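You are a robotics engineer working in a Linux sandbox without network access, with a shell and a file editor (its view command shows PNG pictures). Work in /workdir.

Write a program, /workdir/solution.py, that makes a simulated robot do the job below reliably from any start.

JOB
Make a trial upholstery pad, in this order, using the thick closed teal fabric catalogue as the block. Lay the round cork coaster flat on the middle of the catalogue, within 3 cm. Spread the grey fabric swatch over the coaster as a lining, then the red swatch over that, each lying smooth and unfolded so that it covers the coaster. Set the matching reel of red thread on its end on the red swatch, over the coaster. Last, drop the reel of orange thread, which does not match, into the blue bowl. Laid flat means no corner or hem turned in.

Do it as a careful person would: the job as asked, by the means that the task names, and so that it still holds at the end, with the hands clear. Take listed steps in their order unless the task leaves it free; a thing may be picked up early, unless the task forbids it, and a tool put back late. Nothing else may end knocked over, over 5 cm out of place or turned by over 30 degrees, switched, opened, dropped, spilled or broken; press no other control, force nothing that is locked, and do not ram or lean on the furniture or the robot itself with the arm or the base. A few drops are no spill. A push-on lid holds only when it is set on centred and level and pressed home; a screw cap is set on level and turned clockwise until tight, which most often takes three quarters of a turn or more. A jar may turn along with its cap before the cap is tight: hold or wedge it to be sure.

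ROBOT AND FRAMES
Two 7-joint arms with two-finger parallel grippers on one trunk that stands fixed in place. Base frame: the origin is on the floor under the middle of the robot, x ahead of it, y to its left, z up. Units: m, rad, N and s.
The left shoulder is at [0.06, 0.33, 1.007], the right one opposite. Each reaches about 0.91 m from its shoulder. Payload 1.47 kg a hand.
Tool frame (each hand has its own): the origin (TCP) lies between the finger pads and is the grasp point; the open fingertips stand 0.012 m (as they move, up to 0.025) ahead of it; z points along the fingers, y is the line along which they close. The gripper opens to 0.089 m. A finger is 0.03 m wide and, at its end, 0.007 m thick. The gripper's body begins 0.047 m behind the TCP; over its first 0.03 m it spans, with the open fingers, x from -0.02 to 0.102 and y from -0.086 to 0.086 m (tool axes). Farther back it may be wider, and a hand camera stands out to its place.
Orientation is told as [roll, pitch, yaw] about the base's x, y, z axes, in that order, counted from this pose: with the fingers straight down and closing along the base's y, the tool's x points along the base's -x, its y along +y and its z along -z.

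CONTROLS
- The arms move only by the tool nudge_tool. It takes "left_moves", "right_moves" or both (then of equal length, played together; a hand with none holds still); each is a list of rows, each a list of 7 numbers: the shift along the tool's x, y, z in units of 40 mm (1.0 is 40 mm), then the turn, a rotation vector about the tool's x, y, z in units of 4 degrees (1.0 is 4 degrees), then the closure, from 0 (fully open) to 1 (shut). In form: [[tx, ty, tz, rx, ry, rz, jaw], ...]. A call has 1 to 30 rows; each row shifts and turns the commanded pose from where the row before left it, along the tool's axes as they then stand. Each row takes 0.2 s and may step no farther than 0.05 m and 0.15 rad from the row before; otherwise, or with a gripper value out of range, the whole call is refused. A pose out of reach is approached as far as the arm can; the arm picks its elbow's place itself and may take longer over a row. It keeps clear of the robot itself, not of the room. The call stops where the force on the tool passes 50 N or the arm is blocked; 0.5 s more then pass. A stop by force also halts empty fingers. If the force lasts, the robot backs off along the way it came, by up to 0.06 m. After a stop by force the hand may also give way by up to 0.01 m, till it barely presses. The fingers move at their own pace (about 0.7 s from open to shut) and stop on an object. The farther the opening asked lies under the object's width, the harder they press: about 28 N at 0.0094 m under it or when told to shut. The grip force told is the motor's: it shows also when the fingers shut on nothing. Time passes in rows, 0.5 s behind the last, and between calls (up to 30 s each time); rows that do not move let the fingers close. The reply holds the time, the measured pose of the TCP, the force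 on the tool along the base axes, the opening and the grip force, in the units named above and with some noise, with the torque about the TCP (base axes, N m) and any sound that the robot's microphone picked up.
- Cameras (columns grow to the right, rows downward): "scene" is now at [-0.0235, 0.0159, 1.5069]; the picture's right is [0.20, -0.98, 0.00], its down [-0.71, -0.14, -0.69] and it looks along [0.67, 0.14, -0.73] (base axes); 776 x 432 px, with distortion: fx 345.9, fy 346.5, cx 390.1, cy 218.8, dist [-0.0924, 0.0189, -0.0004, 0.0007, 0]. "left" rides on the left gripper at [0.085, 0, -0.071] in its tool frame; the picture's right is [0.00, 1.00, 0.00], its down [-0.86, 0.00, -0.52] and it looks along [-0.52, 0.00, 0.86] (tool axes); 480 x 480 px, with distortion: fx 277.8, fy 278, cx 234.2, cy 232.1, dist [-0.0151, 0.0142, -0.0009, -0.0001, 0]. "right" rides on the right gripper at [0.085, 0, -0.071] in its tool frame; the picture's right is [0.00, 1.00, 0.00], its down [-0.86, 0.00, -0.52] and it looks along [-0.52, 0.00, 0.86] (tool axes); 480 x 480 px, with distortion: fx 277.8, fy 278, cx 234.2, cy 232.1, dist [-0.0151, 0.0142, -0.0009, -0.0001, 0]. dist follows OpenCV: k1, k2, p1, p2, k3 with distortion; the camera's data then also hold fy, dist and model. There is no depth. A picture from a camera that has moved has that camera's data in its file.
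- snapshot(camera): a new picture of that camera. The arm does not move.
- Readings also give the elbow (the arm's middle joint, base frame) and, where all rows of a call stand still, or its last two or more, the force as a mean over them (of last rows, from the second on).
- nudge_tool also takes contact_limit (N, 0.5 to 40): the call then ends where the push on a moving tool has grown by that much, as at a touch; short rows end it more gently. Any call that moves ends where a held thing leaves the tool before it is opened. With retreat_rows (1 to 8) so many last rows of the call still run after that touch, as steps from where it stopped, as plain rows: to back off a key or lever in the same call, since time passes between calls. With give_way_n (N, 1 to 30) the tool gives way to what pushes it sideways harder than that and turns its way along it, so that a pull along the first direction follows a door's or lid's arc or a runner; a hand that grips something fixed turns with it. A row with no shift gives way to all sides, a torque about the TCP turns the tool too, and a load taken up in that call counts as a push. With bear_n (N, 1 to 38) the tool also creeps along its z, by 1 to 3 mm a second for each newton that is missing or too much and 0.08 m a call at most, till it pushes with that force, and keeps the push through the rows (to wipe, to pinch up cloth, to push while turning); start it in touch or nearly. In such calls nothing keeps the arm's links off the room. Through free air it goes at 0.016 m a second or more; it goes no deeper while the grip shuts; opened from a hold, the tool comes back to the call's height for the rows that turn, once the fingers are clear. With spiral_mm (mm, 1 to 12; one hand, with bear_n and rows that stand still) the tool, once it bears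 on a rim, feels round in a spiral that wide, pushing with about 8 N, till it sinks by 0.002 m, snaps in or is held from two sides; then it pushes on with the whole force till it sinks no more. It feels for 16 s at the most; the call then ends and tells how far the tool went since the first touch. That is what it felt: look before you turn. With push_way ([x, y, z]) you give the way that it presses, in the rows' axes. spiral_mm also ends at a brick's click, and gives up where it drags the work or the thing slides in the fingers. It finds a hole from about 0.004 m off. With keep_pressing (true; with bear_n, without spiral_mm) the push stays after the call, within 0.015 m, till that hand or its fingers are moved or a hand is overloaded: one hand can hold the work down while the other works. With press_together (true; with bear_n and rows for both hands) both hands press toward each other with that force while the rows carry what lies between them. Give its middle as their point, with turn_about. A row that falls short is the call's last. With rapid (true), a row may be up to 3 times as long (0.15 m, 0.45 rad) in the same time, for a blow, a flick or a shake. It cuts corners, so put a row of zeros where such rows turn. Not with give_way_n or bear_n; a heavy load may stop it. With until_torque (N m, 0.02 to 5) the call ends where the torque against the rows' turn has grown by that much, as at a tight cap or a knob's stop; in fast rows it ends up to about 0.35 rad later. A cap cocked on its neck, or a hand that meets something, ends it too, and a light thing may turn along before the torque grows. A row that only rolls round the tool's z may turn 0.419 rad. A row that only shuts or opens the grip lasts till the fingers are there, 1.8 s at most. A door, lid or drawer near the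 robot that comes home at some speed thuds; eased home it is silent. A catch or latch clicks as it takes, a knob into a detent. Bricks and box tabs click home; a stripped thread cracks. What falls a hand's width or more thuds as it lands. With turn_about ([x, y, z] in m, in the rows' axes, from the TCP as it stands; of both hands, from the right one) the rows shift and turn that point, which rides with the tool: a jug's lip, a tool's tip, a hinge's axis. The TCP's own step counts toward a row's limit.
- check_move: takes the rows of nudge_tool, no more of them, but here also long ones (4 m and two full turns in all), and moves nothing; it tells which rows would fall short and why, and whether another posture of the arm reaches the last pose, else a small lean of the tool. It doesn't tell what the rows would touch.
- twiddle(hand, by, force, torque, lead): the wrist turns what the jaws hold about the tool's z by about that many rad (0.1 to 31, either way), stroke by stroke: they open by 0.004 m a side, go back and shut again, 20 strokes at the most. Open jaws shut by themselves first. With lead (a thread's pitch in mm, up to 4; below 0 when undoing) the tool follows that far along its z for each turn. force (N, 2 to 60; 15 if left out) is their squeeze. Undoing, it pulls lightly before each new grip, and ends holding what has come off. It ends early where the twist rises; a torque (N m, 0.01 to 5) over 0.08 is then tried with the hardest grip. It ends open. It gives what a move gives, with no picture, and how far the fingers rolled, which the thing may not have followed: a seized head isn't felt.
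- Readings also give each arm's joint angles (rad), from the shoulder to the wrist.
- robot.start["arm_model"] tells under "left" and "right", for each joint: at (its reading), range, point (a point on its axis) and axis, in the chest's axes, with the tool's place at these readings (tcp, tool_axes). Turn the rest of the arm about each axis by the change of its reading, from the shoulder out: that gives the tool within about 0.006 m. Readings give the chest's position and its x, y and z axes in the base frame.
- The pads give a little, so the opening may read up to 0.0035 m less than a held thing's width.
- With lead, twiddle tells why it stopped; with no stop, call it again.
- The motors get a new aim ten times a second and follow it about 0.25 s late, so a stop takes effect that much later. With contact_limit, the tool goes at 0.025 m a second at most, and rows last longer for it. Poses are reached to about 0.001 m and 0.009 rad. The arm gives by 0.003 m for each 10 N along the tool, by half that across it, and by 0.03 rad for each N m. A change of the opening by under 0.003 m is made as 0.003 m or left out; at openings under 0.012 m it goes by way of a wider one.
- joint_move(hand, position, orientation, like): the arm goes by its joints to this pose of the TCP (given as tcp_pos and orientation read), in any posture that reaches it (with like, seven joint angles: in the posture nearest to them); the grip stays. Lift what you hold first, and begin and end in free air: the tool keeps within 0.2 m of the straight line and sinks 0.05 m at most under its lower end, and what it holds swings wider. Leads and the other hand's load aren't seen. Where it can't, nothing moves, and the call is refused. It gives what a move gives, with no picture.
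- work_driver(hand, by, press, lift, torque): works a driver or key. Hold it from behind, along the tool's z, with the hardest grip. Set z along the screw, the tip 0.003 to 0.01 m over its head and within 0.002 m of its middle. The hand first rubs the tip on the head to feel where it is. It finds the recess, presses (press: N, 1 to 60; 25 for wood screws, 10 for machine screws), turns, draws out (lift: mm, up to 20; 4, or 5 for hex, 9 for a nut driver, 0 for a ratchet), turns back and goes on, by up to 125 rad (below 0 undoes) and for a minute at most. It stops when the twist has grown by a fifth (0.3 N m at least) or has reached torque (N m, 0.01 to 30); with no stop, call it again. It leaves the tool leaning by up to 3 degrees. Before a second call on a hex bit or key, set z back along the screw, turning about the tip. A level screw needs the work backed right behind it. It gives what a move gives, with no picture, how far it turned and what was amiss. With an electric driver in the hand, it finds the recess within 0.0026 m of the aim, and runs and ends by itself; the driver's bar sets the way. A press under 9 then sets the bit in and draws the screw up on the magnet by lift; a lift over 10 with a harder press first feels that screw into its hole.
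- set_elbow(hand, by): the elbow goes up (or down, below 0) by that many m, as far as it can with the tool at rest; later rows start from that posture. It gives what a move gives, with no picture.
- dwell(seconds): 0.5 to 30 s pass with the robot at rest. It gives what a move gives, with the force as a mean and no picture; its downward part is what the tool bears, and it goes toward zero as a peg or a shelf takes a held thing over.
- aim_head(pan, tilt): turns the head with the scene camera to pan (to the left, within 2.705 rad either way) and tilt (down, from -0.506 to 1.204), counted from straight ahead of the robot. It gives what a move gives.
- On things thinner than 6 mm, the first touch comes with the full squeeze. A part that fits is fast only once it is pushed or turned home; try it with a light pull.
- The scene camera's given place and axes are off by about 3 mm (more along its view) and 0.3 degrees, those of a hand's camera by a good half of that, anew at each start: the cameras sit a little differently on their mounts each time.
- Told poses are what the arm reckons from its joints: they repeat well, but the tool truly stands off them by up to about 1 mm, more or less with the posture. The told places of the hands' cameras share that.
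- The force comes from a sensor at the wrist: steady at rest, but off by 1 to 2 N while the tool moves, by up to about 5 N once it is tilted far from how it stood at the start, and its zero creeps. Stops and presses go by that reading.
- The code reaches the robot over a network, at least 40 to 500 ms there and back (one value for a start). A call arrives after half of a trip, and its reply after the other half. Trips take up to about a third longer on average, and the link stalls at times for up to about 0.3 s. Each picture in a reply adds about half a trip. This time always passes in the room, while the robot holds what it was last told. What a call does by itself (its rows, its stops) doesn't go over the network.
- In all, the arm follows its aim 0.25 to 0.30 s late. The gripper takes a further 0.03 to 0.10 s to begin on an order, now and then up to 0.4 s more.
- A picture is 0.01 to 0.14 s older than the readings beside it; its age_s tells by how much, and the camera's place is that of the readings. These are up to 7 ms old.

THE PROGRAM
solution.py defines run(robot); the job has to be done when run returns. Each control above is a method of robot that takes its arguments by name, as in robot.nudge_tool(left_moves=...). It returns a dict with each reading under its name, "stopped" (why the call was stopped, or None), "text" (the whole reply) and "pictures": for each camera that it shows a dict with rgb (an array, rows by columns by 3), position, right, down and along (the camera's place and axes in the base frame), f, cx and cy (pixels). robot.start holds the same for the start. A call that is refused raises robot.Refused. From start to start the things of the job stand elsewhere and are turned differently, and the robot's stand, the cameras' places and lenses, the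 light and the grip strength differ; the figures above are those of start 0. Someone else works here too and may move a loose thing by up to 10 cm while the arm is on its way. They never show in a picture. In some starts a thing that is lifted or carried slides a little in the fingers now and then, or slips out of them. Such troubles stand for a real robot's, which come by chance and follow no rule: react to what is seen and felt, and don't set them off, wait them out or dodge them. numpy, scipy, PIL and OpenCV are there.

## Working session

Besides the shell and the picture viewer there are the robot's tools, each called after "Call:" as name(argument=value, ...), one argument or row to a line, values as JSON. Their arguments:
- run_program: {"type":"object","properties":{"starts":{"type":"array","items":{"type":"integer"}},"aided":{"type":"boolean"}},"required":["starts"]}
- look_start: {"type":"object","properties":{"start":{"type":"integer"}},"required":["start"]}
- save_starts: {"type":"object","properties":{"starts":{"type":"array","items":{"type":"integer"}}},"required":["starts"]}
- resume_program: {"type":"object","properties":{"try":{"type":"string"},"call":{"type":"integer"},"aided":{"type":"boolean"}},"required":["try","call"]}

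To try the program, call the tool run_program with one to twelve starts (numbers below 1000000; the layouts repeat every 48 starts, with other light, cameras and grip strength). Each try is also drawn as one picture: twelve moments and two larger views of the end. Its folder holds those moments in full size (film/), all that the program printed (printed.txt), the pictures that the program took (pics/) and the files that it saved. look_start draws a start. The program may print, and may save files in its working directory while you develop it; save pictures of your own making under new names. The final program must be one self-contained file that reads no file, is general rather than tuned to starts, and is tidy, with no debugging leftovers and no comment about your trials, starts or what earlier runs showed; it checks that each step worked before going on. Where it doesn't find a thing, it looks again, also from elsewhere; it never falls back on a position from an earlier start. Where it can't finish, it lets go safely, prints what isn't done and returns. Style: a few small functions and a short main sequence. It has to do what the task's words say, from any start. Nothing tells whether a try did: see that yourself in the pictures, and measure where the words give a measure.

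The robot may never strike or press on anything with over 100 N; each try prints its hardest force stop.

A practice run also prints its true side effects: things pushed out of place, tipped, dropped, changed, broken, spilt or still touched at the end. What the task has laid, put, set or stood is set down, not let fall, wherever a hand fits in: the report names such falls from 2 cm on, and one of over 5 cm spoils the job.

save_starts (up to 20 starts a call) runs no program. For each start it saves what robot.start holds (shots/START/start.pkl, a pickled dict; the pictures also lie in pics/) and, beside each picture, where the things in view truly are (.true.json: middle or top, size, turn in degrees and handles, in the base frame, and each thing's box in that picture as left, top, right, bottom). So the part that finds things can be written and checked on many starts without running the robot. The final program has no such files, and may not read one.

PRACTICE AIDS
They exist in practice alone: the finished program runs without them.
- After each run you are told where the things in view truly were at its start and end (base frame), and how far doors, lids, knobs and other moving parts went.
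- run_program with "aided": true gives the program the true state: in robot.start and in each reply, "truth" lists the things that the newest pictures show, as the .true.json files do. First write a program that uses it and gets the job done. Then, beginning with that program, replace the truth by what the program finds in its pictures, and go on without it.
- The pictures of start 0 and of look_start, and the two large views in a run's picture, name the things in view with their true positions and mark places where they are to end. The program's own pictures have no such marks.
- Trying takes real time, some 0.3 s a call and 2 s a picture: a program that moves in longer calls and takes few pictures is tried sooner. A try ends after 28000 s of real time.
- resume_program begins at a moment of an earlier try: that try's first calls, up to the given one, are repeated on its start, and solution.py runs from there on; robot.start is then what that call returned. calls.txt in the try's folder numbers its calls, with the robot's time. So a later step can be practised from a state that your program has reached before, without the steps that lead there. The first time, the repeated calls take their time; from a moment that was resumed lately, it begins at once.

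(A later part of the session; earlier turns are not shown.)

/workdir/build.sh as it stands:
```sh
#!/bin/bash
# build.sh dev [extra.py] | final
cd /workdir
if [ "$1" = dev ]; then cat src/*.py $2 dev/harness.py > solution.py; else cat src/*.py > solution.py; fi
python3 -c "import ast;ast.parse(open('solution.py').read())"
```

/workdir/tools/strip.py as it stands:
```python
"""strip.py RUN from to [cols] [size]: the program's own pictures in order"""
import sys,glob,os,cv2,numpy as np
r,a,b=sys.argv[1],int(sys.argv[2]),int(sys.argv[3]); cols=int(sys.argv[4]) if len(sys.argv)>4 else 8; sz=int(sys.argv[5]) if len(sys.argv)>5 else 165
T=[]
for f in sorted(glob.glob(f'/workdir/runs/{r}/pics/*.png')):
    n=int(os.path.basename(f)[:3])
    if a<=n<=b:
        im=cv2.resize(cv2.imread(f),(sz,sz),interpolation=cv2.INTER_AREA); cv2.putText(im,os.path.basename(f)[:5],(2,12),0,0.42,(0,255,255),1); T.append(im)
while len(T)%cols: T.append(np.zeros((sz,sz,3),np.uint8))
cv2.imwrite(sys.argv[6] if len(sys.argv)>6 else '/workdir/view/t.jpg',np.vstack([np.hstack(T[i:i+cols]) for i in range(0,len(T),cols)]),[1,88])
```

Call:
resume_program(
  try="077_start269",
  call=146,
  aided=true,
)

```text
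start 269: the program ran to its end; ended at 341 s after 37 calls; force stops 0; side effects: none; picture: runs/082_start269/film.png
truly, at the start (base frame, m): coaster middle [0.634, 0.163, 0.753], turned 176.0 degrees; fabric catalogue middle [0.554, -0.077, 0.764], turned -165.0 degrees; fabric swatch middle [0.796, 0.039, 0.751], its own corners [[0.729, 0.103, 0.751], [0.733, -0.026, 0.751], [0.862, -0.024, 0.751], [0.858, 0.105, 0.751]], 100% lying open; coaster top [0.634, 0.163, 0.756], turned 176.0 degrees; fabric swatch middle [0.796, -0.121, 0.751], its own corners [[0.734, -0.053, 0.752], [0.728, -0.182, 0.751], [0.857, -0.189, 0.751], [0.863, -0.06, 0.751]], 100% lying open; thread spool middle [0.564, -0.24, 0.771], turned 28.0 degrees; thread spool middle [0.65, -0.301, 0.771], turned 136.0 degrees; slop bowl middle [0.514, -0.62, 0.793], turned -13.0 degrees; fabric catalogue cover middle [0.555, -0.08, 0.776], turned to -0.0 degrees (shut 0.0, open 178.0)
truly, at the end (base frame, m): fabric catalogue middle [0.554, -0.077, 0.764], turned -165.0 degrees; fabric swatch middle [0.558, -0.077, 0.783], its own corners [[0.601, 0.004, 0.779], [0.478, -0.035, 0.779], [0.517, -0.158, 0.779], [0.639, -0.115, 0.779]], 100% lying open; coaster top [0.556, -0.076, 0.784], turned -160.0 degrees; fabric swatch middle [0.554, -0.071, 0.785], its own corners [[0.478, -0.02, 0.779], [0.505, -0.146, 0.78], [0.631, -0.119, 0.781], [0.6, 0.006, 0.781]], 100% lying open; thread spool middle [0.555, -0.073, 0.808], turned 44.0 degrees; thread spool middle [0.516, -0.638, 0.77], turned -106.0 degrees; slop bowl middle [0.514, -0.62, 0.793], turned -13.0 degrees
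truly, parts that move: fabric catalogue cover turns from 0 (shut) to 178 (open) degrees: -0 at the start, -0 to -0 on the way, -0 at the end; linen drawer slides from 0 (shut) to 320 (open) mm: 0 at the start, 0 to 0 on the way, 0 at the end; iron heat dial turns from 0 (shut) to 270 (open) degrees: 0 at the start, 0 to 0 on the way, 0 at the end
```

```bash
cd /workdir && ./build.sh final && rm -rf /tmp/src_v11 && cp -r src /tmp/src_v11 && md5sum solution.py && python3 -m pyflakes solution.py 2>&1 | head; cat tools/pads.py
```

```text
bcb991fb2d215be6b142b9fe2c6f5179  solution.py
python3.13: No module named pyflakes
"""pads.py RUNPREFIX: top-down crops of the pad (last lining, last red swatch, red reel) and of the bowl from a run's own pictures"""
import sys,json,os; sys.path.insert(0,'/workdir/tools')
from lib import *
import cv2
tiles=[]
for r in runs(*sys.argv[1:]):
    best={}
    for f in sorted(glob.glob(f'/workdir/runs/{r}/pics/*.json')):
        if 'scene' in f or os.path.basename(f).startswith('000'): continue
        p=json.load(open(f)); 
        if not os.path.exists(f[:-5]+'.png'): continue
        p={k:(np.array(v) if isinstance(v,list) else v) for k,v in p.items()}; p['rgb']=cv2.imread(f[:-5]+'.png')[...,::-1]
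        if p['position'][2]<0.98: continue
        v=S.View(p,0.0888); eye=p['position']; d=p['along']*np.cos(0.27)-p['down']*np.sin(0.27)
        spot=eye+d*(0.75-eye[2])/d[2]
        n=int(os.path.basename(f)[:3])
        b=v.find(S.CATALOGUE,spot,0.06)
        if not b: continue
        mid=S.at_height(b.at,0.783)
        g,red,w=v.share('grey',mid,0.045),v.share('red',mid,0.045),v.find(S.RED_END,S.at_height(mid,0.786),0.02)
        kind='reel' if w else 'red' if red>0.5 else 'grey' if g>0.5 else None
        if not kind: continue
        x,y=S.grid(0.115,0.115/104); c,s=np.cos(b.turn),np.sin(b.turn)
        px=v.pixels(mid+np.dstack([-(x*c-y*s),-(x*s+y*c),0*x]))
        im=cv2.remap(np.ascontiguousarray(p['rgb'][...,::-1]),px,None,cv2.INTER_CUBIC)
        cv2.putText(im,f"{r[-3:]} #{n}",(3,13),0,0.45,(0,255,255),1)
        best[kind]=im
    tiles+=[best.get(k,np.zeros((209,209,3),np.uint8)) for k in ('grey','red','reel')]
while len(tiles)%6: tiles.append(np.zeros((209,209,3),np.uint8))
cv2.imwrite('/workdir/view/t.jpg',np.vstack([np.hstack(tiles[i:i+6]) for i in range(0,len(tiles),6)]),[1,90])
```

Call:
run_program(
  starts=[276,277,278,279,280,281,282,283,284,285,286,287],
)

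```text
start 276: the program ran to its end; ended at 372 s after 200 calls; force stops 0; side effects: none; picture: runs/083_start276/film.png
truly, at the start (base frame, m): coaster middle [0.457, 0.42, 0.753], turned 1.0 degrees; fabric catalogue middle [0.467, 0.145, 0.764], turned 102.0 degrees; fabric swatch middle [0.746, 0.139, 0.751], its own corners [[0.679, 0.203, 0.751], [0.683, 0.074, 0.751], [0.812, 0.076, 0.751], [0.808, 0.205, 0.751]], 100% lying open; coaster top [0.457, 0.42, 0.756], turned 1.0 degrees; fabric swatch middle [0.746, -0.021, 0.751], its own corners [[0.684, 0.048, 0.752], [0.678, -0.082, 0.751], [0.807, -0.089, 0.751], [0.813, 0.041, 0.751]], 100% lying open; thread spool middle [0.624, -0.071, 0.771], turned 162.0 degrees; thread spool middle [0.574, -0.127, 0.771], turned -162.0 degrees; slop bowl middle [0.513, -0.284, 0.793], turned -114.0 degrees; fabric catalogue cover middle [0.464, 0.145, 0.776], turned to -0.0 degrees (shut 0.0, open 178.0); spare sofa leg middle [0.75, -0.21, 0.879], turned -86.0 degrees
truly, at the end (base frame, m): fabric catalogue middle [0.467, 0.145, 0.764], turned 102.0 degrees; fabric swatch middle [0.469, 0.137, 0.783], its own corners [[0.392, 0.187, 0.779], [0.421, 0.061, 0.779], [0.544, 0.086, 0.779], [0.518, 0.212, 0.779]], 100% lying open; coaster top [0.467, 0.144, 0.784], turned 26.0 degrees; fabric swatch middle [0.471, 0.148, 0.785], its own corners [[0.394, 0.196, 0.78], [0.426, 0.071, 0.781], [0.55, 0.103, 0.78], [0.512, 0.227, 0.78]], 100% lying open; thread spool middle [0.468, 0.144, 0.808], turned 166.0 degrees; thread spool middle [0.516, -0.283, 0.777], turned 174.0 degrees; slop bowl middle [0.513, -0.284, 0.793], turned -114.0 degrees
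truly, parts that move: fabric catalogue cover turns from 0 (shut) to 178 (open) degrees: -0 at the start, -0 to -0 on the way, -0 at the end; sewing drawer slides from 0 (shut) to 320 (open) mm: 0 at the start, 0 to 0 on the way, 0 at the end; sticky lint roll turns from 0 (shut) to 360 (open) degrees: -0 at the start, -0 to -0 on the way, -0 at the end; dial turns from 0 (shut) to 355 (open) degrees: 0 at the start, 0 to 0 on the way, 0 at the end

start 277: the program ran to its end; ended at 644 s after 297 calls; force stops 1, the hardest at 50 N; side effects: none; picture: runs/083_start277/film.png
truly, at the start (base frame, m): coaster middle [0.626, 0.381, 0.753], turned 128.0 degrees; fabric catalogue middle [0.562, 0.062, 0.764], turned 74.0 degrees; fabric swatch middle [0.796, 0.089, 0.751], its own corners [[0.729, 0.153, 0.751], [0.733, 0.024, 0.751], [0.862, 0.026, 0.751], [0.858, 0.155, 0.751]], 100% lying open; coaster top [0.626, 0.381, 0.756], turned 128.0 degrees; fabric swatch middle [0.796, -0.071, 0.751], its own corners [[0.734, -0.003, 0.752], [0.728, -0.132, 0.751], [0.857, -0.139, 0.751], [0.863, -0.01, 0.751]], 100% lying open; thread spool middle [0.702, -0.259, 0.771], turned 39.0 degrees; thread spool middle [0.453, -0.156, 0.771], turned 18.0 degrees; slop bowl middle [0.599, -0.47, 0.793], turned -110.0 degrees; fabric catalogue cover middle [0.559, 0.063, 0.776], turned to -0.0 degrees (shut 0.0, open 178.0)
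truly, at the end (base frame, m): coaster middle [0.565, 0.061, 0.781], turned 151.0 degrees; fabric catalogue middle [0.562, 0.062, 0.764], turned 74.0 degrees; fabric swatch middle [0.816, 0.111, 0.758], its own corners [[0.785, 0.198, 0.769], [0.788, 0.073, 0.764], [0.858, 0.034, 0.751], [0.832, 0.113, 0.751]], 48% lying open; coaster top [0.565, 0.061, 0.784], turned 151.0 degrees; fabric swatch middle [0.796, -0.071, 0.751], its own corners [[0.734, -0.003, 0.752], [0.728, -0.132, 0.751], [0.857, -0.139, 0.751], [0.863, -0.01, 0.751]], 100% lying open; thread spool middle [0.702, -0.259, 0.771], turned 39.0 degrees; thread spool middle [0.453, -0.156, 0.771], turned 18.0 degrees; slop bowl middle [0.599, -0.47, 0.793], turned -110.0 degrees
truly, parts that move: fabric catalogue cover turns from 0 (shut) to 178 (open) degrees: -0 at the start, -0 to -0 on the way, -0 at the end; sewing drawer slides from 0 (shut) to 320 (open) mm: 0 at the start, 0 to 0 on the way, 0 at the end; sticky lint roll turns from 0 (shut) to 360 (open) degrees: -0 at the start, -0 to -0 on the way, -0 at the end; dial turns from 0 (shut) to 355 (open) degrees: 0 at the start, 0 to 0 on the way, 0 at the end
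Stopped: the grey swatch does not come to its place. Not done: spread the grey swatch; spread the red swatch; stand the red reel on the pad; drop the orange reel into the bowl.

start 278: the program ran to its end; ended at 287 s after 162 calls; force stops 0; side effects: none; picture: runs/083_start278/film.png
truly, at the start (base frame, m): coaster middle [0.549, 0.273, 0.753], turned -179.0 degrees; fabric catalogue middle [0.611, -0.1, 0.764], turned -102.0 degrees; fabric swatch middle [0.796, 0.089, 0.751], its own corners [[0.729, 0.153, 0.751], [0.733, 0.024, 0.751], [0.862, 0.026, 0.751], [0.858, 0.155, 0.751]], 100% lying open; coaster top [0.549, 0.273, 0.756], turned -179.0 degrees; fabric swatch middle [0.796, -0.071, 0.751], its own corners [[0.734, -0.003, 0.752], [0.728, -0.132, 0.751], [0.857, -0.139, 0.751], [0.863, -0.01, 0.751]], 100% lying open; thread spool middle [0.455, -0.384, 0.771], turned -57.0 degrees; thread spool middle [0.504, -0.294, 0.771], turned 36.0 degrees; slop bowl middle [0.566, -0.558, 0.793], turned 100.0 degrees; fabric catalogue cover middle [0.614, -0.101, 0.776], turned to -0.0 degrees (shut 0.0, open 178.0); spare sofa leg middle [0.8, -0.26, 0.879], turned -86.0 degrees
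truly, at the end (base frame, m): fabric catalogue middle [0.611, -0.1, 0.764], turned -102.0 degrees; fabric swatch middle [0.618, -0.102, 0.783], its own corners [[0.539, -0.054, 0.779], [0.573, -0.178, 0.779], [0.693, -0.151, 0.779], [0.664, -0.025, 0.779]], 100% lying open; coaster top [0.612, -0.101, 0.784], turned -155.0 degrees; fabric swatch middle [0.61, -0.099, 0.785], its own corners [[0.574, -0.015, 0.779], [0.528, -0.136, 0.779], [0.648, -0.181, 0.779], [0.69, -0.059, 0.779]], 100% lying open; thread spool middle [0.61, -0.097, 0.808], turned -43.0 degrees; thread spool middle [0.567, -0.557, 0.777], turned 2.0 degrees; slop bowl middle [0.566, -0.558, 0.793], turned 100.0 degrees
truly, parts that move: fabric catalogue cover turns from 0 (shut) to 178 (open) degrees: -0 at the start, -0 to -0 on the way, -0 at the end; sewing drawer slides from 0 (shut) to 320 (open) mm: 0 at the start, 0 to 0 on the way, 0 at the end; sticky lint roll turns from 0 (shut) to 360 (open) degrees: -0 at the start, -0 to -0 on the way, -0 at the end; dial turns from 0 (shut) to 355 (open) degrees: 0 at the start, 0 to 0 on the way, 0 at the end; linen drawer slides from 0 (shut) to 320 (open) mm: 0 at the start, 0 to 0 on the way, 0 at the end; iron heat dial turns from 0 (shut) to 270 (open) degrees: 0 at the start, 0 to 0 on the way, 0 at the end

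start 279: the program ran to its end; ended at 494 s after 266 calls; force stops 0; side effects: none; picture: runs/083_start279/film.png
truly, at the start (base frame, m): coaster middle [0.645, 0.312, 0.753], turned -142.0 degrees; fabric catalogue middle [0.529, 0.064, 0.764], turned 105.0 degrees; fabric swatch middle [0.796, 0.089, 0.751], its own corners [[0.729, 0.153, 0.751], [0.733, 0.024, 0.751], [0.862, 0.026, 0.751], [0.858, 0.155, 0.751]], 100% lying open; coaster top [0.645, 0.312, 0.756], turned -142.0 degrees; fabric swatch middle [0.796, -0.071, 0.751], its own corners [[0.734, -0.003, 0.752], [0.728, -0.132, 0.751], [0.857, -0.139, 0.751], [0.863, -0.01, 0.751]], 100% lying open; thread spool middle [0.475, -0.202, 0.771], turned -34.0 degrees; thread spool middle [0.742, -0.161, 0.771], turned 15.0 degrees; slop bowl middle [0.509, -0.41, 0.793], turned 116.0 degrees; fabric catalogue cover middle [0.526, 0.063, 0.776], turned to -0.0 degrees (shut 0.0, open 178.0)
truly, at the end (base frame, m): fabric catalogue middle [0.529, 0.064, 0.764], turned 105.0 degrees; fabric swatch middle [0.543, 0.054, 0.783], its own corners [[0.455, 0.081, 0.779], [0.518, -0.032, 0.779], [0.629, 0.026, 0.779], [0.567, 0.139, 0.779]], 100% lying open; coaster top [0.535, 0.057, 0.784], turned -118.0 degrees; fabric swatch middle [0.537, 0.061, 0.786], its own corners [[0.463, 0.113, 0.779], [0.487, -0.013, 0.779], [0.613, 0.011, 0.781], [0.583, 0.137, 0.779]], 100% lying open; thread spool middle [0.534, 0.058, 0.808], turned 6.0 degrees; thread spool middle [0.524, -0.419, 0.77], turned 77.0 degrees; slop bowl middle [0.509, -0.41, 0.793], turned 116.0 degrees
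truly, parts that move: fabric catalogue cover turns from 0 (shut) to 178 (open) degrees: -0 at the start, -0 to -0 on the way, -0 at the end; sewing drawer slides from 0 (shut) to 320 (open) mm: 0 at the start, 0 to 0 on the way, 0 at the end; sticky lint roll turns from 0 (shut) to 360 (open) degrees: -0 at the start, -0 to -0 on the way, -0 at the end; dial turns from 0 (shut) to 355 (open) degrees: 0 at the start, 0 to 0 on the way, 0 at the end; linen drawer slides from 0 (shut) to 320 (open) mm: 0 at the start, 0 to 0 on the way, 0 at the end

start 280: the program ran to its end; ended at 385 s after 185 calls; force stops 0; side effects: spool on the floor; picture: runs/083_start280/film.png
truly, at the start (base frame, m): coaster middle [0.584, 0.34, 0.753], turned 86.0 degrees; fabric catalogue middle [0.564, 0.04, 0.764], turned 94.0 degrees; fabric swatch middle [0.846, 0.139, 0.751], its own corners [[0.779, 0.203, 0.751], [0.783, 0.074, 0.751], [0.912, 0.076, 0.751], [0.908, 0.205, 0.751]], 100% lying open; coaster top [0.584, 0.34, 0.756], turned 86.0 degrees; fabric swatch middle [0.846, -0.021, 0.751], its own corners [[0.784, 0.048, 0.752], [0.778, -0.082, 0.751], [0.907, -0.089, 0.751], [0.913, 0.041, 0.751]], 100% lying open; thread spool middle [0.556, -0.334, 0.771], turned 6.0 degrees; thread spool middle [0.507, -0.202, 0.771], turned -49.0 degrees; slop bowl middle [0.6, -0.526, 0.793], turned -93.0 degrees; fabric catalogue cover middle [0.561, 0.04, 0.776], turned to -0.0 degrees (shut 0.0, open 178.0)
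truly, at the end (base frame, m): fabric catalogue middle [0.564, 0.04, 0.764], turned 94.0 degrees; fabric swatch middle [0.568, 0.037, 0.783], its own corners [[0.509, 0.106, 0.779], [0.5, -0.022, 0.779], [0.628, -0.032, 0.779], [0.635, 0.097, 0.779]], 100% lying open; coaster top [0.568, 0.037, 0.784], turned 103.0 degrees; fabric swatch middle [0.565, 0.035, 0.785], its own corners [[0.487, 0.084, 0.779], [0.519, -0.041, 0.779], [0.639, -0.015, 0.779], [0.612, 0.111, 0.779]], 100% lying open; thread spool middle [0.568, 0.038, 0.808], turned 41.0 degrees; thread spool middle [0.325, -0.496, 0.014], turned 136.0 degrees; slop bowl middle [0.6, -0.526, 0.793], turned -93.0 degrees
truly, parts that move: fabric catalogue cover turns from 0 (shut) to 178 (open) degrees: -0 at the start, -0 to -0 on the way, -0 at the end; sewing drawer slides from 0 (shut) to 320 (open) mm: 0 at the start, 0 to 0 on the way, 0 at the end; sticky lint roll turns from 0 (shut) to 360 (open) degrees: -0 at the start, -0 to -0 on the way, -0 at the end; dial turns from 0 (shut) to 355 (open) degrees: 0 at the start, 0 to 0 on the way, 0 at the end; linen drawer slides from 0 (shut) to 320 (open) mm: 0 at the start, 0 to 0 on the way, 0 at the end
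Stopped: the orange reel is not to be found within reach. Not done: drop the orange reel into the bowl.

start 281: the program ran to its end; ended at 262 s after 146 calls; force stops 0; side effects: none; picture: runs/083_start281/film.png
truly, at the start (base frame, m): coaster middle [0.566, 0.283, 0.753], turned 98.0 degrees; fabric catalogue middle [0.544, -0.049, 0.764], turned 95.0 degrees; fabric swatch middle [0.746, 0.039, 0.751], its own corners [[0.679, 0.103, 0.751], [0.683, -0.026, 0.751], [0.812, -0.024, 0.751], [0.808, 0.105, 0.751]], 100% lying open; coaster top [0.566, 0.283, 0.756], turned 98.0 degrees; fabric swatch middle [0.746, -0.121, 0.751], its own corners [[0.684, -0.053, 0.752], [0.678, -0.182, 0.751], [0.807, -0.189, 0.751], [0.813, -0.06, 0.751]], 100% lying open; thread spool middle [0.423, -0.465, 0.771], turned 27.0 degrees; thread spool middle [0.542, -0.268, 0.771], turned -109.0 degrees; slop bowl middle [0.557, -0.474, 0.793], turned 86.0 degrees; fabric catalogue cover middle [0.541, -0.049, 0.776], turned to -0.0 degrees (shut 0.0, open 178.0); spare sofa leg middle [0.75, -0.31, 0.879], turned -86.0 degrees
truly, at the end (base frame, m): coaster middle [0.548, -0.051, 0.781], turned 115.0 degrees; fabric catalogue middle [0.544, -0.049, 0.764], turned 95.0 degrees; fabric swatch middle [0.544, -0.048, 0.783], its own corners [[0.463, -0.004, 0.779], [0.503, -0.127, 0.779], [0.621, -0.094, 0.779], [0.587, 0.031, 0.779]], 100% lying open; coaster top [0.548, -0.051, 0.784], turned 115.0 degrees; fabric swatch middle [0.547, -0.04, 0.785], its own corners [[0.482, 0.022, 0.779], [0.487, -0.107, 0.779], [0.614, -0.101, 0.781], [0.605, 0.028, 0.779]], 100% lying open; thread spool middle [0.546, -0.046, 0.808], turned 48.0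 degrees; thread spool middle [0.558, -0.473, 0.777], turned -133.0 degrees; slop bowl middle [0.557, -0.474, 0.793], turned 86.0 degrees
truly, parts that move: fabric catalogue cover turns from 0 (shut) to 178 (open) degrees: -0 at the start, -0 to -0 on the way, -0 at the end; sewing drawer slides from 0 (shut) to 320 (open) mm: 0 at the start, 0 to 0 on the way, 0 at the end; sticky lint roll turns from 0 (shut) to 360 (open) degrees: -0 at the start, -0 to -0 on the way, -0 at the end; dial turns from 0 (shut) to 355 (open) degrees: 0 at the start, 0 to 0 on the way, 0 at the end; linen drawer slides from 0 (shut) to 320 (open) mm: 0 at the start, 0 to 0 on the way, 0 at the end

start 282: the program ran to its end; ended at 279 s after 158 calls; force stops 0; side effects: none; picture: runs/083_start282/film.png
truly, at the start (base frame, m): coaster middle [0.588, 0.15, 0.753], turned 100.0 degrees; fabric catalogue middle [0.668, -0.096, 0.764], turned 100.0 degrees; fabric swatch middle [0.846, 0.089, 0.751], its own corners [[0.779, 0.153, 0.751], [0.783, 0.024, 0.751], [0.912, 0.026, 0.751], [0.908, 0.155, 0.751]], 100% lying open; coaster top [0.588, 0.15, 0.756], turned 100.0 degrees; fabric swatch middle [0.846, -0.071, 0.751], its own corners [[0.784, -0.003, 0.752], [0.778, -0.132, 0.751], [0.907, -0.139, 0.751], [0.913, -0.01, 0.751]], 100% lying open; thread spool middle [0.507, -0.142, 0.771], turned -145.0 degrees; thread spool middle [0.59, -0.3, 0.771], turned 14.0 degrees; slop bowl middle [0.618, -0.493, 0.793], turned -122.0 degrees
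truly, at the end (base frame, m): fabric catalogue middle [0.668, -0.096, 0.764], turned 100.0 degrees; fabric swatch middle [0.672, -0.103, 0.783], its own corners [[0.738, -0.041, 0.779], [0.609, -0.038, 0.779], [0.607, -0.167, 0.779], [0.737, -0.165, 0.779]], 100% lying open; coaster top [0.672, -0.097, 0.784], turned 123.0 degrees; fabric swatch middle [0.674, -0.095, 0.785], its own corners [[0.588, -0.064, 0.779], [0.647, -0.179, 0.779], [0.755, -0.13, 0.779], [0.705, -0.011, 0.779]], 100% lying open; thread spool middle [0.671, -0.094, 0.808], turned -147.0 degrees; thread spool middle [0.62, -0.493, 0.777], turned -9.0 degrees; slop bowl middle [0.618, -0.493, 0.793], turned -122.0 degrees
truly, parts that move: fabric catalogue cover turns from 0 (shut) to 178 (open) degrees: -0 at the start, -0 to -0 on the way, -0 at the end; sewing drawer slides from 0 (shut) to 320 (open) mm: 0 at the start, 0 to 0 on the way, 0 at the end; sticky lint roll turns from 0 (shut) to 360 (open) degrees: -0 at the start, -0 to -0 on the way, -0 at the end; dial turns from 0 (shut) to 355 (open) degrees: 0 at the start, 0 to 0 on the way, 0 at the end; linen drawer slides from 0 (shut) to 320 (open) mm: 0 at the start, 0 to 0 on the way, 0 at the end

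start 283: the program ran to its end; ended at 378 s after 193 calls; force stops 0; side effects: none; picture: runs/083_start283/film.png
truly, at the start (base frame, m): coaster middle [0.593, 0.403, 0.753], turned -115.0 degrees; fabric catalogue middle [0.475, 0.008, 0.764], turned 88.0 degrees; fabric swatch middle [0.746, 0.089, 0.751], its own corners [[0.679, 0.153, 0.751], [0.683, 0.024, 0.751], [0.812, 0.026, 0.751], [0.808, 0.155, 0.751]], 100% lying open; coaster top [0.593, 0.403, 0.756], turned -115.0 degrees; fabric swatch middle [0.746, -0.071, 0.751], its own corners [[0.684, -0.003, 0.752], [0.678, -0.132, 0.751], [0.807, -0.139, 0.751], [0.813, -0.01, 0.751]], 100% lying open; thread spool middle [0.54, -0.273, 0.771], turned 9.0 degrees; thread spool middle [0.45, -0.333, 0.771], turned 21.0 degrees; slop bowl middle [0.535, -0.466, 0.793], turned -145.0 degrees; fabric catalogue cover middle [0.471, 0.008, 0.776], turned to -0.0 degrees (shut 0.0, open 178.0)
truly, at the end (base frame, m): fabric catalogue middle [0.475, 0.008, 0.764], turned 88.0 degrees; fabric swatch middle [0.475, 0.018, 0.783], its own corners [[0.393, 0.06, 0.779], [0.436, -0.062, 0.779], [0.553, -0.026, 0.779], [0.516, 0.098, 0.779]], 100% lying open; coaster top [0.475, 0.01, 0.784], turned -94.0 degrees; fabric swatch middle [0.475, 0.01, 0.785], its own corners [[0.411, 0.074, 0.781], [0.413, -0.055, 0.779], [0.54, -0.053, 0.779], [0.535, 0.077, 0.779]], 100% lying open; thread spool middle [0.477, 0.014, 0.808], turned 52.0 degrees; thread spool middle [0.536, -0.465, 0.777], turned -25.0 degrees; slop bowl middle [0.535, -0.466, 0.793], turned -145.0 degrees
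truly, parts that move: fabric catalogue cover turns from 0 (shut) to 178 (open) degrees: -0 at the start, -0 to -0 on the way, -0 at the end; sewing drawer slides from 0 (shut) to 320 (open) mm: 0 at the start, 0 to 0 on the way, 0 at the end; sticky lint roll turns from 0 (shut) to 360 (open) degrees: -0 at the start, -0 to -0 on the way, -0 at the end; dial turns from 0 (shut) to 355 (open) degrees: 0 at the start, 0 to 0 on the way, 0 at the end; linen drawer slides from 0 (shut) to 320 (open) mm: 0 at the start, 0 to 0 on the way, 0 at the end

start 284: the program ran to its end; ended at 310 s after 171 calls; force stops 0; side effects: none; picture: runs/083_start284/film.png
truly, at the start (base frame, m): coaster middle [0.707, 0.373, 0.753], turned -4.0 degrees; fabric catalogue middle [0.611, 0.087, 0.764], turned 149.0 degrees; fabric swatch middle [0.846, 0.139, 0.751], its own corners [[0.779, 0.203, 0.751], [0.783, 0.074, 0.751], [0.912, 0.076, 0.751], [0.908, 0.205, 0.751]], 100% lying open; coaster top [0.707, 0.373, 0.756], turned -4.0 degrees; fabric swatch middle [0.846, -0.021, 0.751], its own corners [[0.784, 0.047, 0.752], [0.778, -0.082, 0.751], [0.907, -0.089, 0.751], [0.913, 0.04, 0.751]], 100% lying open; thread spool middle [0.645, -0.167, 0.771], turned -38.0 degrees; thread spool middle [0.749, -0.25, 0.771], turned -86.0 degrees; slop bowl middle [0.559, -0.508, 0.793], turned -123.0 degrees; fabric catalogue cover middle [0.609, 0.084, 0.776], turned to -0.0 degrees (shut 0.0, open 178.0)
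truly, at the end (base frame, m): fabric catalogue middle [0.611, 0.087, 0.764], turned 149.0 degrees; fabric swatch middle [0.616, 0.085, 0.783], its own corners [[0.602, 0.176, 0.779], [0.527, 0.071, 0.779], [0.631, -0.004, 0.779], [0.704, 0.103, 0.779]], 100% lying open; coaster top [0.614, 0.082, 0.784], turned 18.0 degrees; fabric swatch middle [0.619, 0.082, 0.785], its own corners [[0.535, 0.045, 0.779], [0.657, 0.002, 0.779], [0.702, 0.114, 0.779], [0.584, 0.164, 0.78]], 100% lying open; thread spool middle [0.613, 0.084, 0.808], turned -16.0 degrees; thread spool middle [0.563, -0.507, 0.777], turned -102.0 degrees; slop bowl middle [0.559, -0.508, 0.793], turned -123.0 degrees
truly, parts that move: fabric catalogue cover turns from 0 (shut) to 178 (open) degrees: -0 at the start, -0 to -0 on the way, -0 at the end; sewing drawer slides from 0 (shut) to 320 (open) mm: 0 at the start, 0 to 0 on the way, 0 at the end; sticky lint roll turns from 0 (shut) to 360 (open) degrees: -0 at the start, -0 to -0 on the way, -0 at the end; dial turns from 0 (shut) to 355 (open) degrees: 0 at the start, 0 to 0 on the way, 0 at the end; linen drawer slides from 0 (shut) to 320 (open) mm: 0 at the start, 0 to 0 on the way, 0 at the end

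start 285: the program ran to its end; ended at 322 s after 179 calls; force stops 0; side effects: coaster was let fall 3 cm into its place; picture: runs/083_start285/film.png
truly, at the start (base frame, m): coaster middle [0.536, 0.292, 0.753], turned -14.0 degrees; fabric catalogue middle [0.526, -0.057, 0.764], turned -31.0 degrees; fabric swatch middle [0.746, 0.039, 0.751], its own corners [[0.679, 0.103, 0.751], [0.683, -0.026, 0.751], [0.812, -0.024, 0.751], [0.808, 0.105, 0.751]], 100% lying open; coaster top [0.536, 0.292, 0.756], turned -14.0 degrees; fabric swatch middle [0.746, -0.121, 0.751], its own corners [[0.684, -0.053, 0.752], [0.678, -0.182, 0.751], [0.807, -0.189, 0.751], [0.813, -0.06, 0.751]], 100% lying open; thread spool middle [0.525, -0.237, 0.771], turned -43.0 degrees; thread spool middle [0.415, -0.315, 0.771], turned -160.0 degrees; slop bowl middle [0.481, -0.65, 0.793], turned 23.0 degrees; fabric catalogue cover middle [0.528, -0.054, 0.776], turned to -0.0 degrees (shut 0.0, open 178.0); spare sofa leg middle [0.75, -0.31, 0.879], turned -86.0 degrees
truly, at the end (base frame, m): fabric catalogue middle [0.526, -0.057, 0.764], turned -31.0 degrees; fabric swatch middle [0.53, -0.059, 0.783], its own corners [[0.488, 0.022, 0.779], [0.451, -0.102, 0.779], [0.569, -0.14, 0.779], [0.61, -0.018, 0.779]], 100% lying open; coaster top [0.529, -0.057, 0.784], turned 9.0 degrees; fabric swatch middle [0.532, -0.055, 0.785], its own corners [[0.453, -0.1, 0.781], [0.578, -0.131, 0.78], [0.612, -0.014, 0.78], [0.489, 0.024, 0.781]], 100% lying open; thread spool middle [0.528, -0.052, 0.808], turned -24.0 degrees; thread spool middle [0.483, -0.649, 0.777], turned -152.0 degrees; slop bowl middle [0.481, -0.65, 0.793], turned 23.0 degrees
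truly, parts that move: fabric catalogue cover turns from 0 (shut) to 178 (open) degrees: -0 at the start, -0 to -0 on the way, -0 at the end; sewing drawer slides from 0 (shut) to 320 (open) mm: 0 at the start, 0 to 0 on the way, 0 at the end; sticky lint roll turns from 0 (shut) to 360 (open) degrees: -0 at the start, -0 to -0 on the way, -0 at the end; dial turns from 0 (shut) to 355 (open) degrees: 0 at the start, 0 to 0 on the way, 0 at the end; linen drawer slides from 0 (shut) to 320 (open) mm: 0 at the start, 0 to 0 on the way, 0 at the end; iron heat dial turns from 0 (shut) to 270 (open) degrees: 0 at the start, 0 to 0 on the way, 0 at the end

start 286: the program ran to its end; ended at 282 s after 157 calls; force stops 0; side effects: none; picture: runs/083_start286/film.png
truly, at the start (base frame, m): coaster middle [0.646, 0.266, 0.753], turned -22.0 degrees; fabric catalogue middle [0.537, -0.013, 0.764], turned -65.0 degrees; fabric swatch middle [0.796, 0.039, 0.751], its own corners [[0.729, 0.103, 0.751], [0.733, -0.026, 0.751], [0.862, -0.024, 0.751], [0.858, 0.105, 0.751]], 100% lying open; coaster top [0.646, 0.266, 0.756], turned -22.0 degrees; fabric swatch middle [0.796, -0.121, 0.751], its own corners [[0.734, -0.053, 0.752], [0.728, -0.182, 0.751], [0.857, -0.189, 0.751], [0.863, -0.06, 0.751]], 100% lying open; thread spool middle [0.456, -0.237, 0.771], turned -36.0 degrees; thread spool middle [0.697, -0.103, 0.771], turned -146.0 degrees; slop bowl middle [0.558, -0.522, 0.793], turned -120.0 degrees; fabric catalogue cover middle [0.54, -0.011, 0.776], turned to -0.0 degrees (shut 0.0, open 178.0)
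truly, at the end (base frame, m): fabric catalogue middle [0.537, -0.013, 0.764], turned -65.0 degrees; fabric swatch middle [0.539, -0.014, 0.783], its own corners [[0.587, 0.063, 0.779], [0.462, 0.032, 0.779], [0.493, -0.093, 0.779], [0.617, -0.058, 0.779]], 100% lying open; coaster top [0.537, -0.016, 0.784], turned -2.0 degrees; fabric swatch middle [0.538, -0.011, 0.785], its own corners [[0.451, 0.016, 0.779], [0.513, -0.097, 0.78], [0.625, -0.035, 0.779], [0.56, 0.075, 0.779]], 100% lying open; thread spool middle [0.536, -0.017, 0.808], turned -1.0 degrees; thread spool middle [0.557, -0.523, 0.777], turned -176.0 degrees; slop bowl middle [0.558, -0.522, 0.793], turned -120.0 degrees
truly, parts that move: fabric catalogue cover turns from 0 (shut) to 178 (open) degrees: -0 at the start, -0 to -0 on the way, -0 at the end; sewing drawer slides from 0 (shut) to 320 (open) mm: 0 at the start, 0 to 0 on the way, 0 at the end; sticky lint roll turns from 0 (shut) to 360 (open) degrees: -0 at the start, -0 to -0 on the way, -0 at the end; dial turns from 0 (shut) to 355 (open) degrees: 0 at the start, 0 to 0 on the way, 0 at the end; linen drawer slides from 0 (shut) to 320 (open) mm: 0 at the start, 0 to 0 on the way, 0 at the end

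start 287: the program ran to its end; ended at 327 s after 160 calls; force stops 0; side effects: none; picture: runs/083_start287/film.png
truly, at the start (base frame, m): coaster middle [0.487, 0.447, 0.753], turned 94.0 degrees; fabric catalogue middle [0.538, 0.092, 0.764], turned 8.0 degrees; fabric swatch middle [0.746, 0.089, 0.751], its own corners [[0.679, 0.153, 0.751], [0.683, 0.024, 0.751], [0.812, 0.026, 0.751], [0.808, 0.155, 0.751]], 100% lying open; coaster top [0.487, 0.447, 0.756], turned 94.0 degrees; fabric swatch middle [0.746, -0.071, 0.751], its own corners [[0.684, -0.002, 0.752], [0.678, -0.132, 0.751], [0.807, -0.139, 0.751], [0.813, -0.009, 0.751]], 100% lying open; thread spool middle [0.428, -0.16, 0.771], turned 99.0 degrees; thread spool middle [0.622, -0.316, 0.771], turned 77.0 degrees; slop bowl middle [0.472, -0.329, 0.793], turned 45.0 degrees; fabric catalogue cover middle [0.538, 0.095, 0.776], turned to -0.0 degrees (shut 0.0, open 178.0)
truly, at the end (base frame, m): fabric catalogue middle [0.538, 0.092, 0.764], turned 8.0 degrees; fabric swatch middle [0.545, 0.086, 0.783], its own corners [[0.461, 0.125, 0.779], [0.507, 0.004, 0.779], [0.626, 0.046, 0.779], [0.582, 0.168, 0.779]], 100% lying open; coaster top [0.54, 0.094, 0.784], turned 120.0 degrees; fabric swatch middle [0.539, 0.101, 0.785], its own corners [[0.467, 0.156, 0.779], [0.485, 0.029, 0.779], [0.612, 0.047, 0.781], [0.589, 0.174, 0.779]], 100% lying open; thread spool middle [0.54, 0.095, 0.808], turned 116.0 degrees; thread spool middle [0.474, -0.331, 0.777], turned -6.0 degrees; slop bowl middle [0.472, -0.329, 0.793], turned 45.0 degrees
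truly, parts that move: fabric catalogue cover turns from 0 (shut) to 178 (open) degrees: -0 at the start, -0 to -0 on the way, -0 at the end; sticky lint roll turns from 0 (shut) to 360 (open) degrees: -0 at the start, -0 to -0 on the way, -0 at the end; sewing drawer slides from 0 (shut) to 320 (open) mm: 0 at the start, 0 to 0 on the way, 0 at the end; dial turns from 0 (shut) to 355 (open) degrees: 0 at the start, 0 to 0 on the way, 0 at the end
```

```bash
cd /workdir; python3 tools/strip.py 083_start277 55 400 8 170; ls runs/083_start277/pics/*.png | wc -l; grep -n -i "stop\|force" runs/083_start277/calls.txt | head
```

```text
63
```

View /workdir/view/t.jpg

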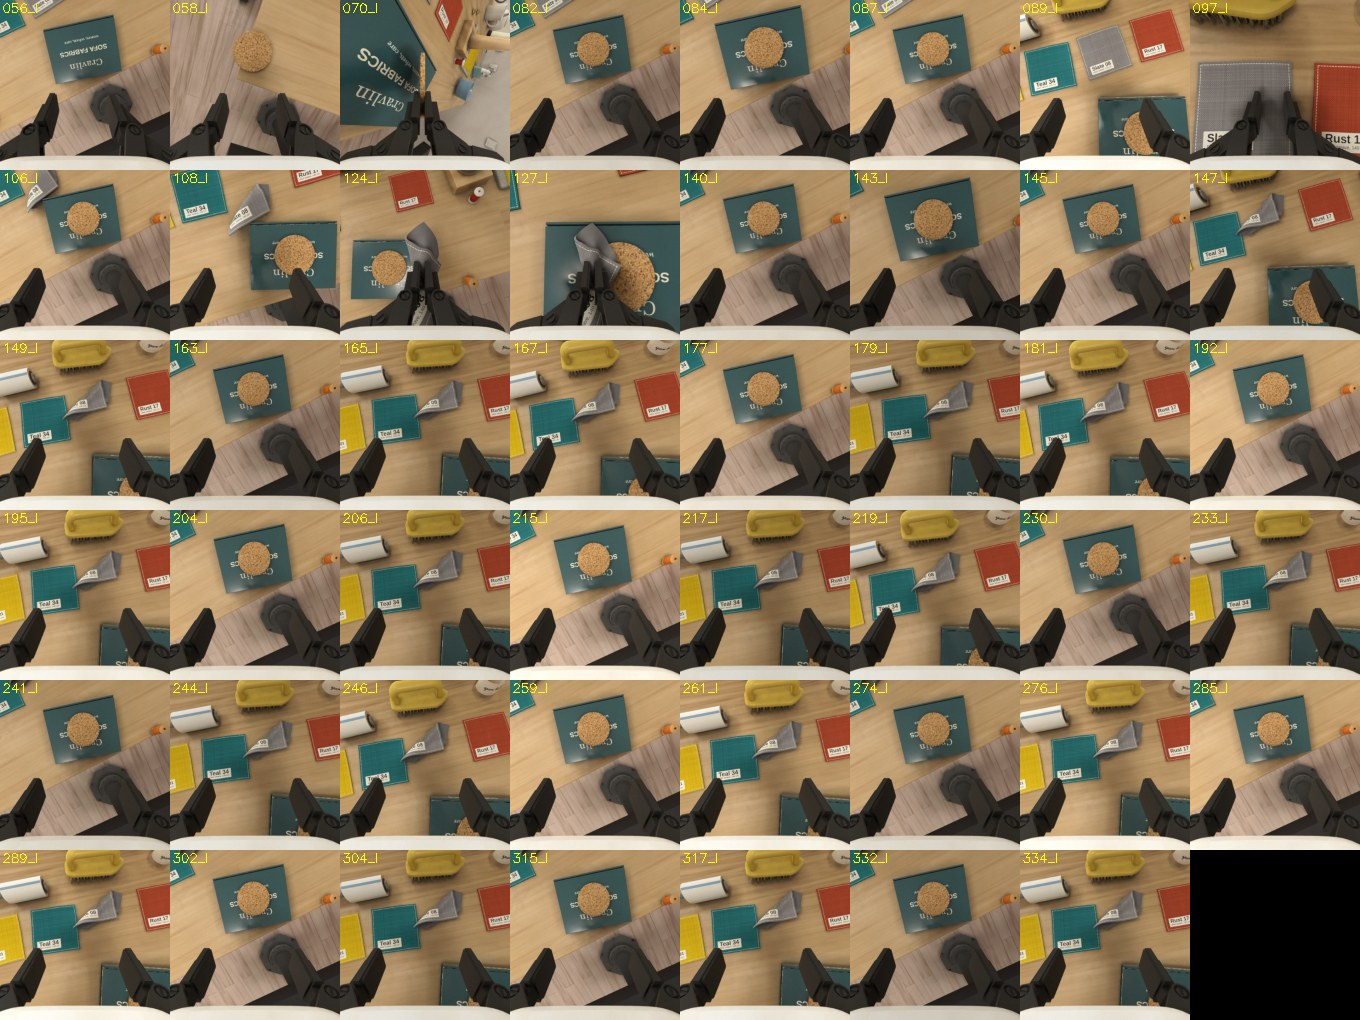

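```bash
cd /workdir && python3 tools/strip.py 083_start280 165 400 8 170 view/a.jpg; python3 tools/strip.py 083_start279 75 260 8 170 view/b.jpg; python3 -c "
import cv2,numpy as np
cv2.imwrite('view/t.jpg',np.vstack([cv2.imread('view/a.jpg'),cv2.imread('view/b.jpg')]),[1,88])"; sed -n 68,125p runs/083_start277/calls.txt | tr '\n' ';'; echo; sed -n 150,170p runs/083_start280/calls.txt | tr '\n' ';'
```

```text
68 132.0 s nudge_tool;69 132.3 s snapshot;70 134.8 s nudge_tool;71 135.2 s snapshot;72 137.7 s nudge_tool;73 141.9 s nudge_tool;74 143.9 s nudge_tool;75 145.0 s nudge_tool;76 147.0 s nudge_tool;77 147.3 s snapshot;78 155.2 s nudge_tool;79 157.7 s nudge_tool;80 159.7 s nudge_tool;81 161.4 s nudge_tool;82 163.6 s nudge_tool;83 165.7 s nudge_tool;84 166.0 s snapshot;85 168.1 s nudge_tool;86 168.4 s snapshot;87 171.5 s nudge_tool;88 175.7 s nudge_tool;89 177.7 s nudge_tool;90 178.8 s nudge_tool;91 180.8 s nudge_tool;92 181.8 s nudge_tool;93 183.9 s nudge_tool;94 185.0 s nudge_tool;95 187.1 s nudge_tool;96 190.5 s nudge_tool;97 193.1 s nudge_tool;98 195.9 s nudge_tool;99 196.2 s snapshot;100 197.6 s nudge_tool;101 203.4 s nudge_tool;102 203.7 s snapshot;103 206.4 s nudge_tool;104 209.1 s nudge_tool;105 214.9 s nudge_tool;106 222.0 s nudge_tool;107 223.2 s nudge_tool;108 224.6 s nudge_tool;109 225.8 s nudge_tool;110 228.1 s nudge_tool;111 229.7 s nudge_tool;112 232.7 s nudge_tool;113 233.0 s snapshot;114 234.7 s nudge_tool;115 235.0 s snapshot;116 236.7 s nudge_tool;117 237.0 s snapshot;118 239.8 s nudge_tool;119 240.1 s snapshot;120 241.7 s nudge_tool;121 241.9 s snapshot;122 245.1 s nudge_tool;123 249.4 s nudge_tool;124 251.4 s nudge_tool;125 252.7 s nudge_tool;
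150 318.6 s nudge_tool;151 318.9 s snapshot;152 322.4 s nudge_tool;153 322.8 s snapshot;154 324.4 s nudge_tool;155 327.2 s nudge_tool;156 328.5 s nudge_tool;157 329.8 s nudge_tool;158 335.0 s nudge_tool;159 336.8 s nudge_tool;160 339.2 s nudge_tool;161 341.1 s nudge_tool;162 341.5 s snapshot;163 344.2 s nudge_tool;164 344.5 s snapshot;165 347.1 s nudge_tool;166 349.9 s joint_move;167 351.3 s aim_head;168 351.8 s snapshot;169 355.8 s joint_move;170 357.1 s nudge_tool;
```

View /workdir/view/t.jpg

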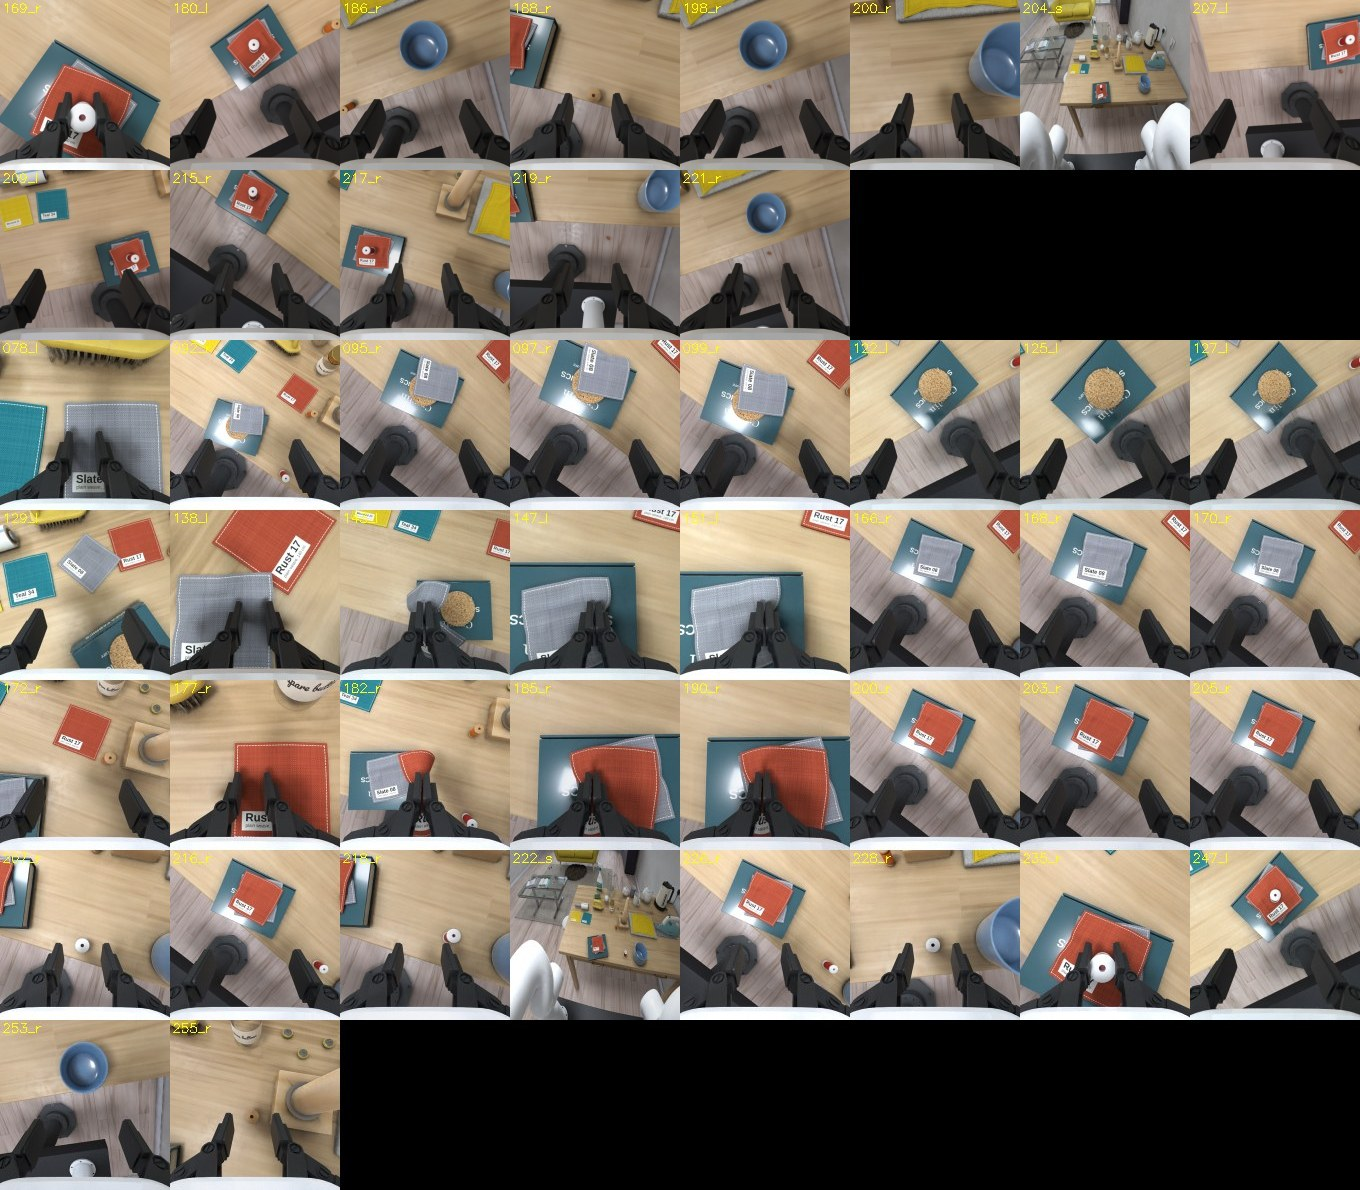

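```bash
cd /workdir && python3 - <<'E'
import cv2,numpy as np
P='runs/083_start277/pics/'
a=cv2.imread(P+'108_left.png')[0:220,120:340]; b=cv2.imread(P+'124_left.png')[100:380,100:380]; c=cv2.imread(P+'149_left.png')[70:290,140:360]; d=cv2.imread(P+'334_left.png')[70:290,140:360]
cv2.imwrite('view/t.jpg',np.hstack([cv2.resize(x,(400,400),interpolation=cv2.INTER_CUBIC) for x in (a,b,c,d)]),[1,90])
E
cat dev/inject.py; cat dev/cloth_only.py; grep -l "held thing left" runs/*/log.txt | while read f; do grep -H "RAISED \(pinch_up\|peel_off\|drape\|drape_over_coaster\|put_back\) .*row" $f | cut -c1-100 | head -1; done
```

```text
# dev only: let things slip at chosen moments, to practise the recoveries
def _experiment(robot):
    rng = np.random.default_rng(int(abs(robot.start['left_tcp_pos'][0]) * 1e4 + abs(robot.start['right_tcp_pos'][1]) * 1e6) + _SEED)
    left = {}
    for thing, phases in _SLIPS.items():
        for i in rng.choice(len(phases), _COUNT): left.setdefault((thing, phases[i]), []).append(1)
    nudge = robot.nudge_tool
    class R:
        start = robot.start; Refused = robot.Refused
        def __getattr__(s, n): return getattr(robot, n)
        def nudge_tool(s, **kw):
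            key = 'left_moves' if 'left_moves' in kw else 'right_moves'; rows = kw[key]
            ph = (_state.get('step'), _state.get('phase'))
            if left.get(ph) and len(kw) == 1 and len(rows) > 6 and all(r[6] > 0.999 for r in rows):
                left[ph].pop()
                k = int(rng.integers(2, min(len(rows) - 2, 27)))
                w = {'coaster': 0.03, 'grey swatch': 0.014, 'red swatch': 0.014}.get(ph[0], 0.036)
                rows = [list(r) for r in rows[:k + 3]]
                for r in rows[-3:]: r[6] = 1 - w / OPEN
                nudge(**{key: rows})
                r = dict(nudge(**{key: [[0] * 6 + [1 - w / OPEN]] + [[0] * 6 + [1.0]]}))
                r['stopped'] = r['text'] = 'the held thing left the tool'
                _log('!!!! injected slip', ph, k)
                return r
            return nudge(**kw)
    _run(R())

def _experiment(robot):
    STEPS[3:] = []
    _run(robot)
runs/023_start31/log.txt:[ 61  134.8] << RAISED pinch_up Setback('stopped in row 3 (left hand): the 
runs/028_start29/log.txt:[196  422.0] << RAISED pinch_up Setback('stopped in row 1 (right hand): the
runs/028_start32/log.txt:[166  338.2] << RAISED drape_over_coaster Setback('stopped in row 14 (right
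runs/048_start124/log.txt:[ 59  103.0] << RAISED pinch_up Setback('stopped in row 3 (left hand): the
runs/071_start184/log.txt:[ 61  137.8] << RAISED drape Setback('stopped in row 15 (left hand): the h
```

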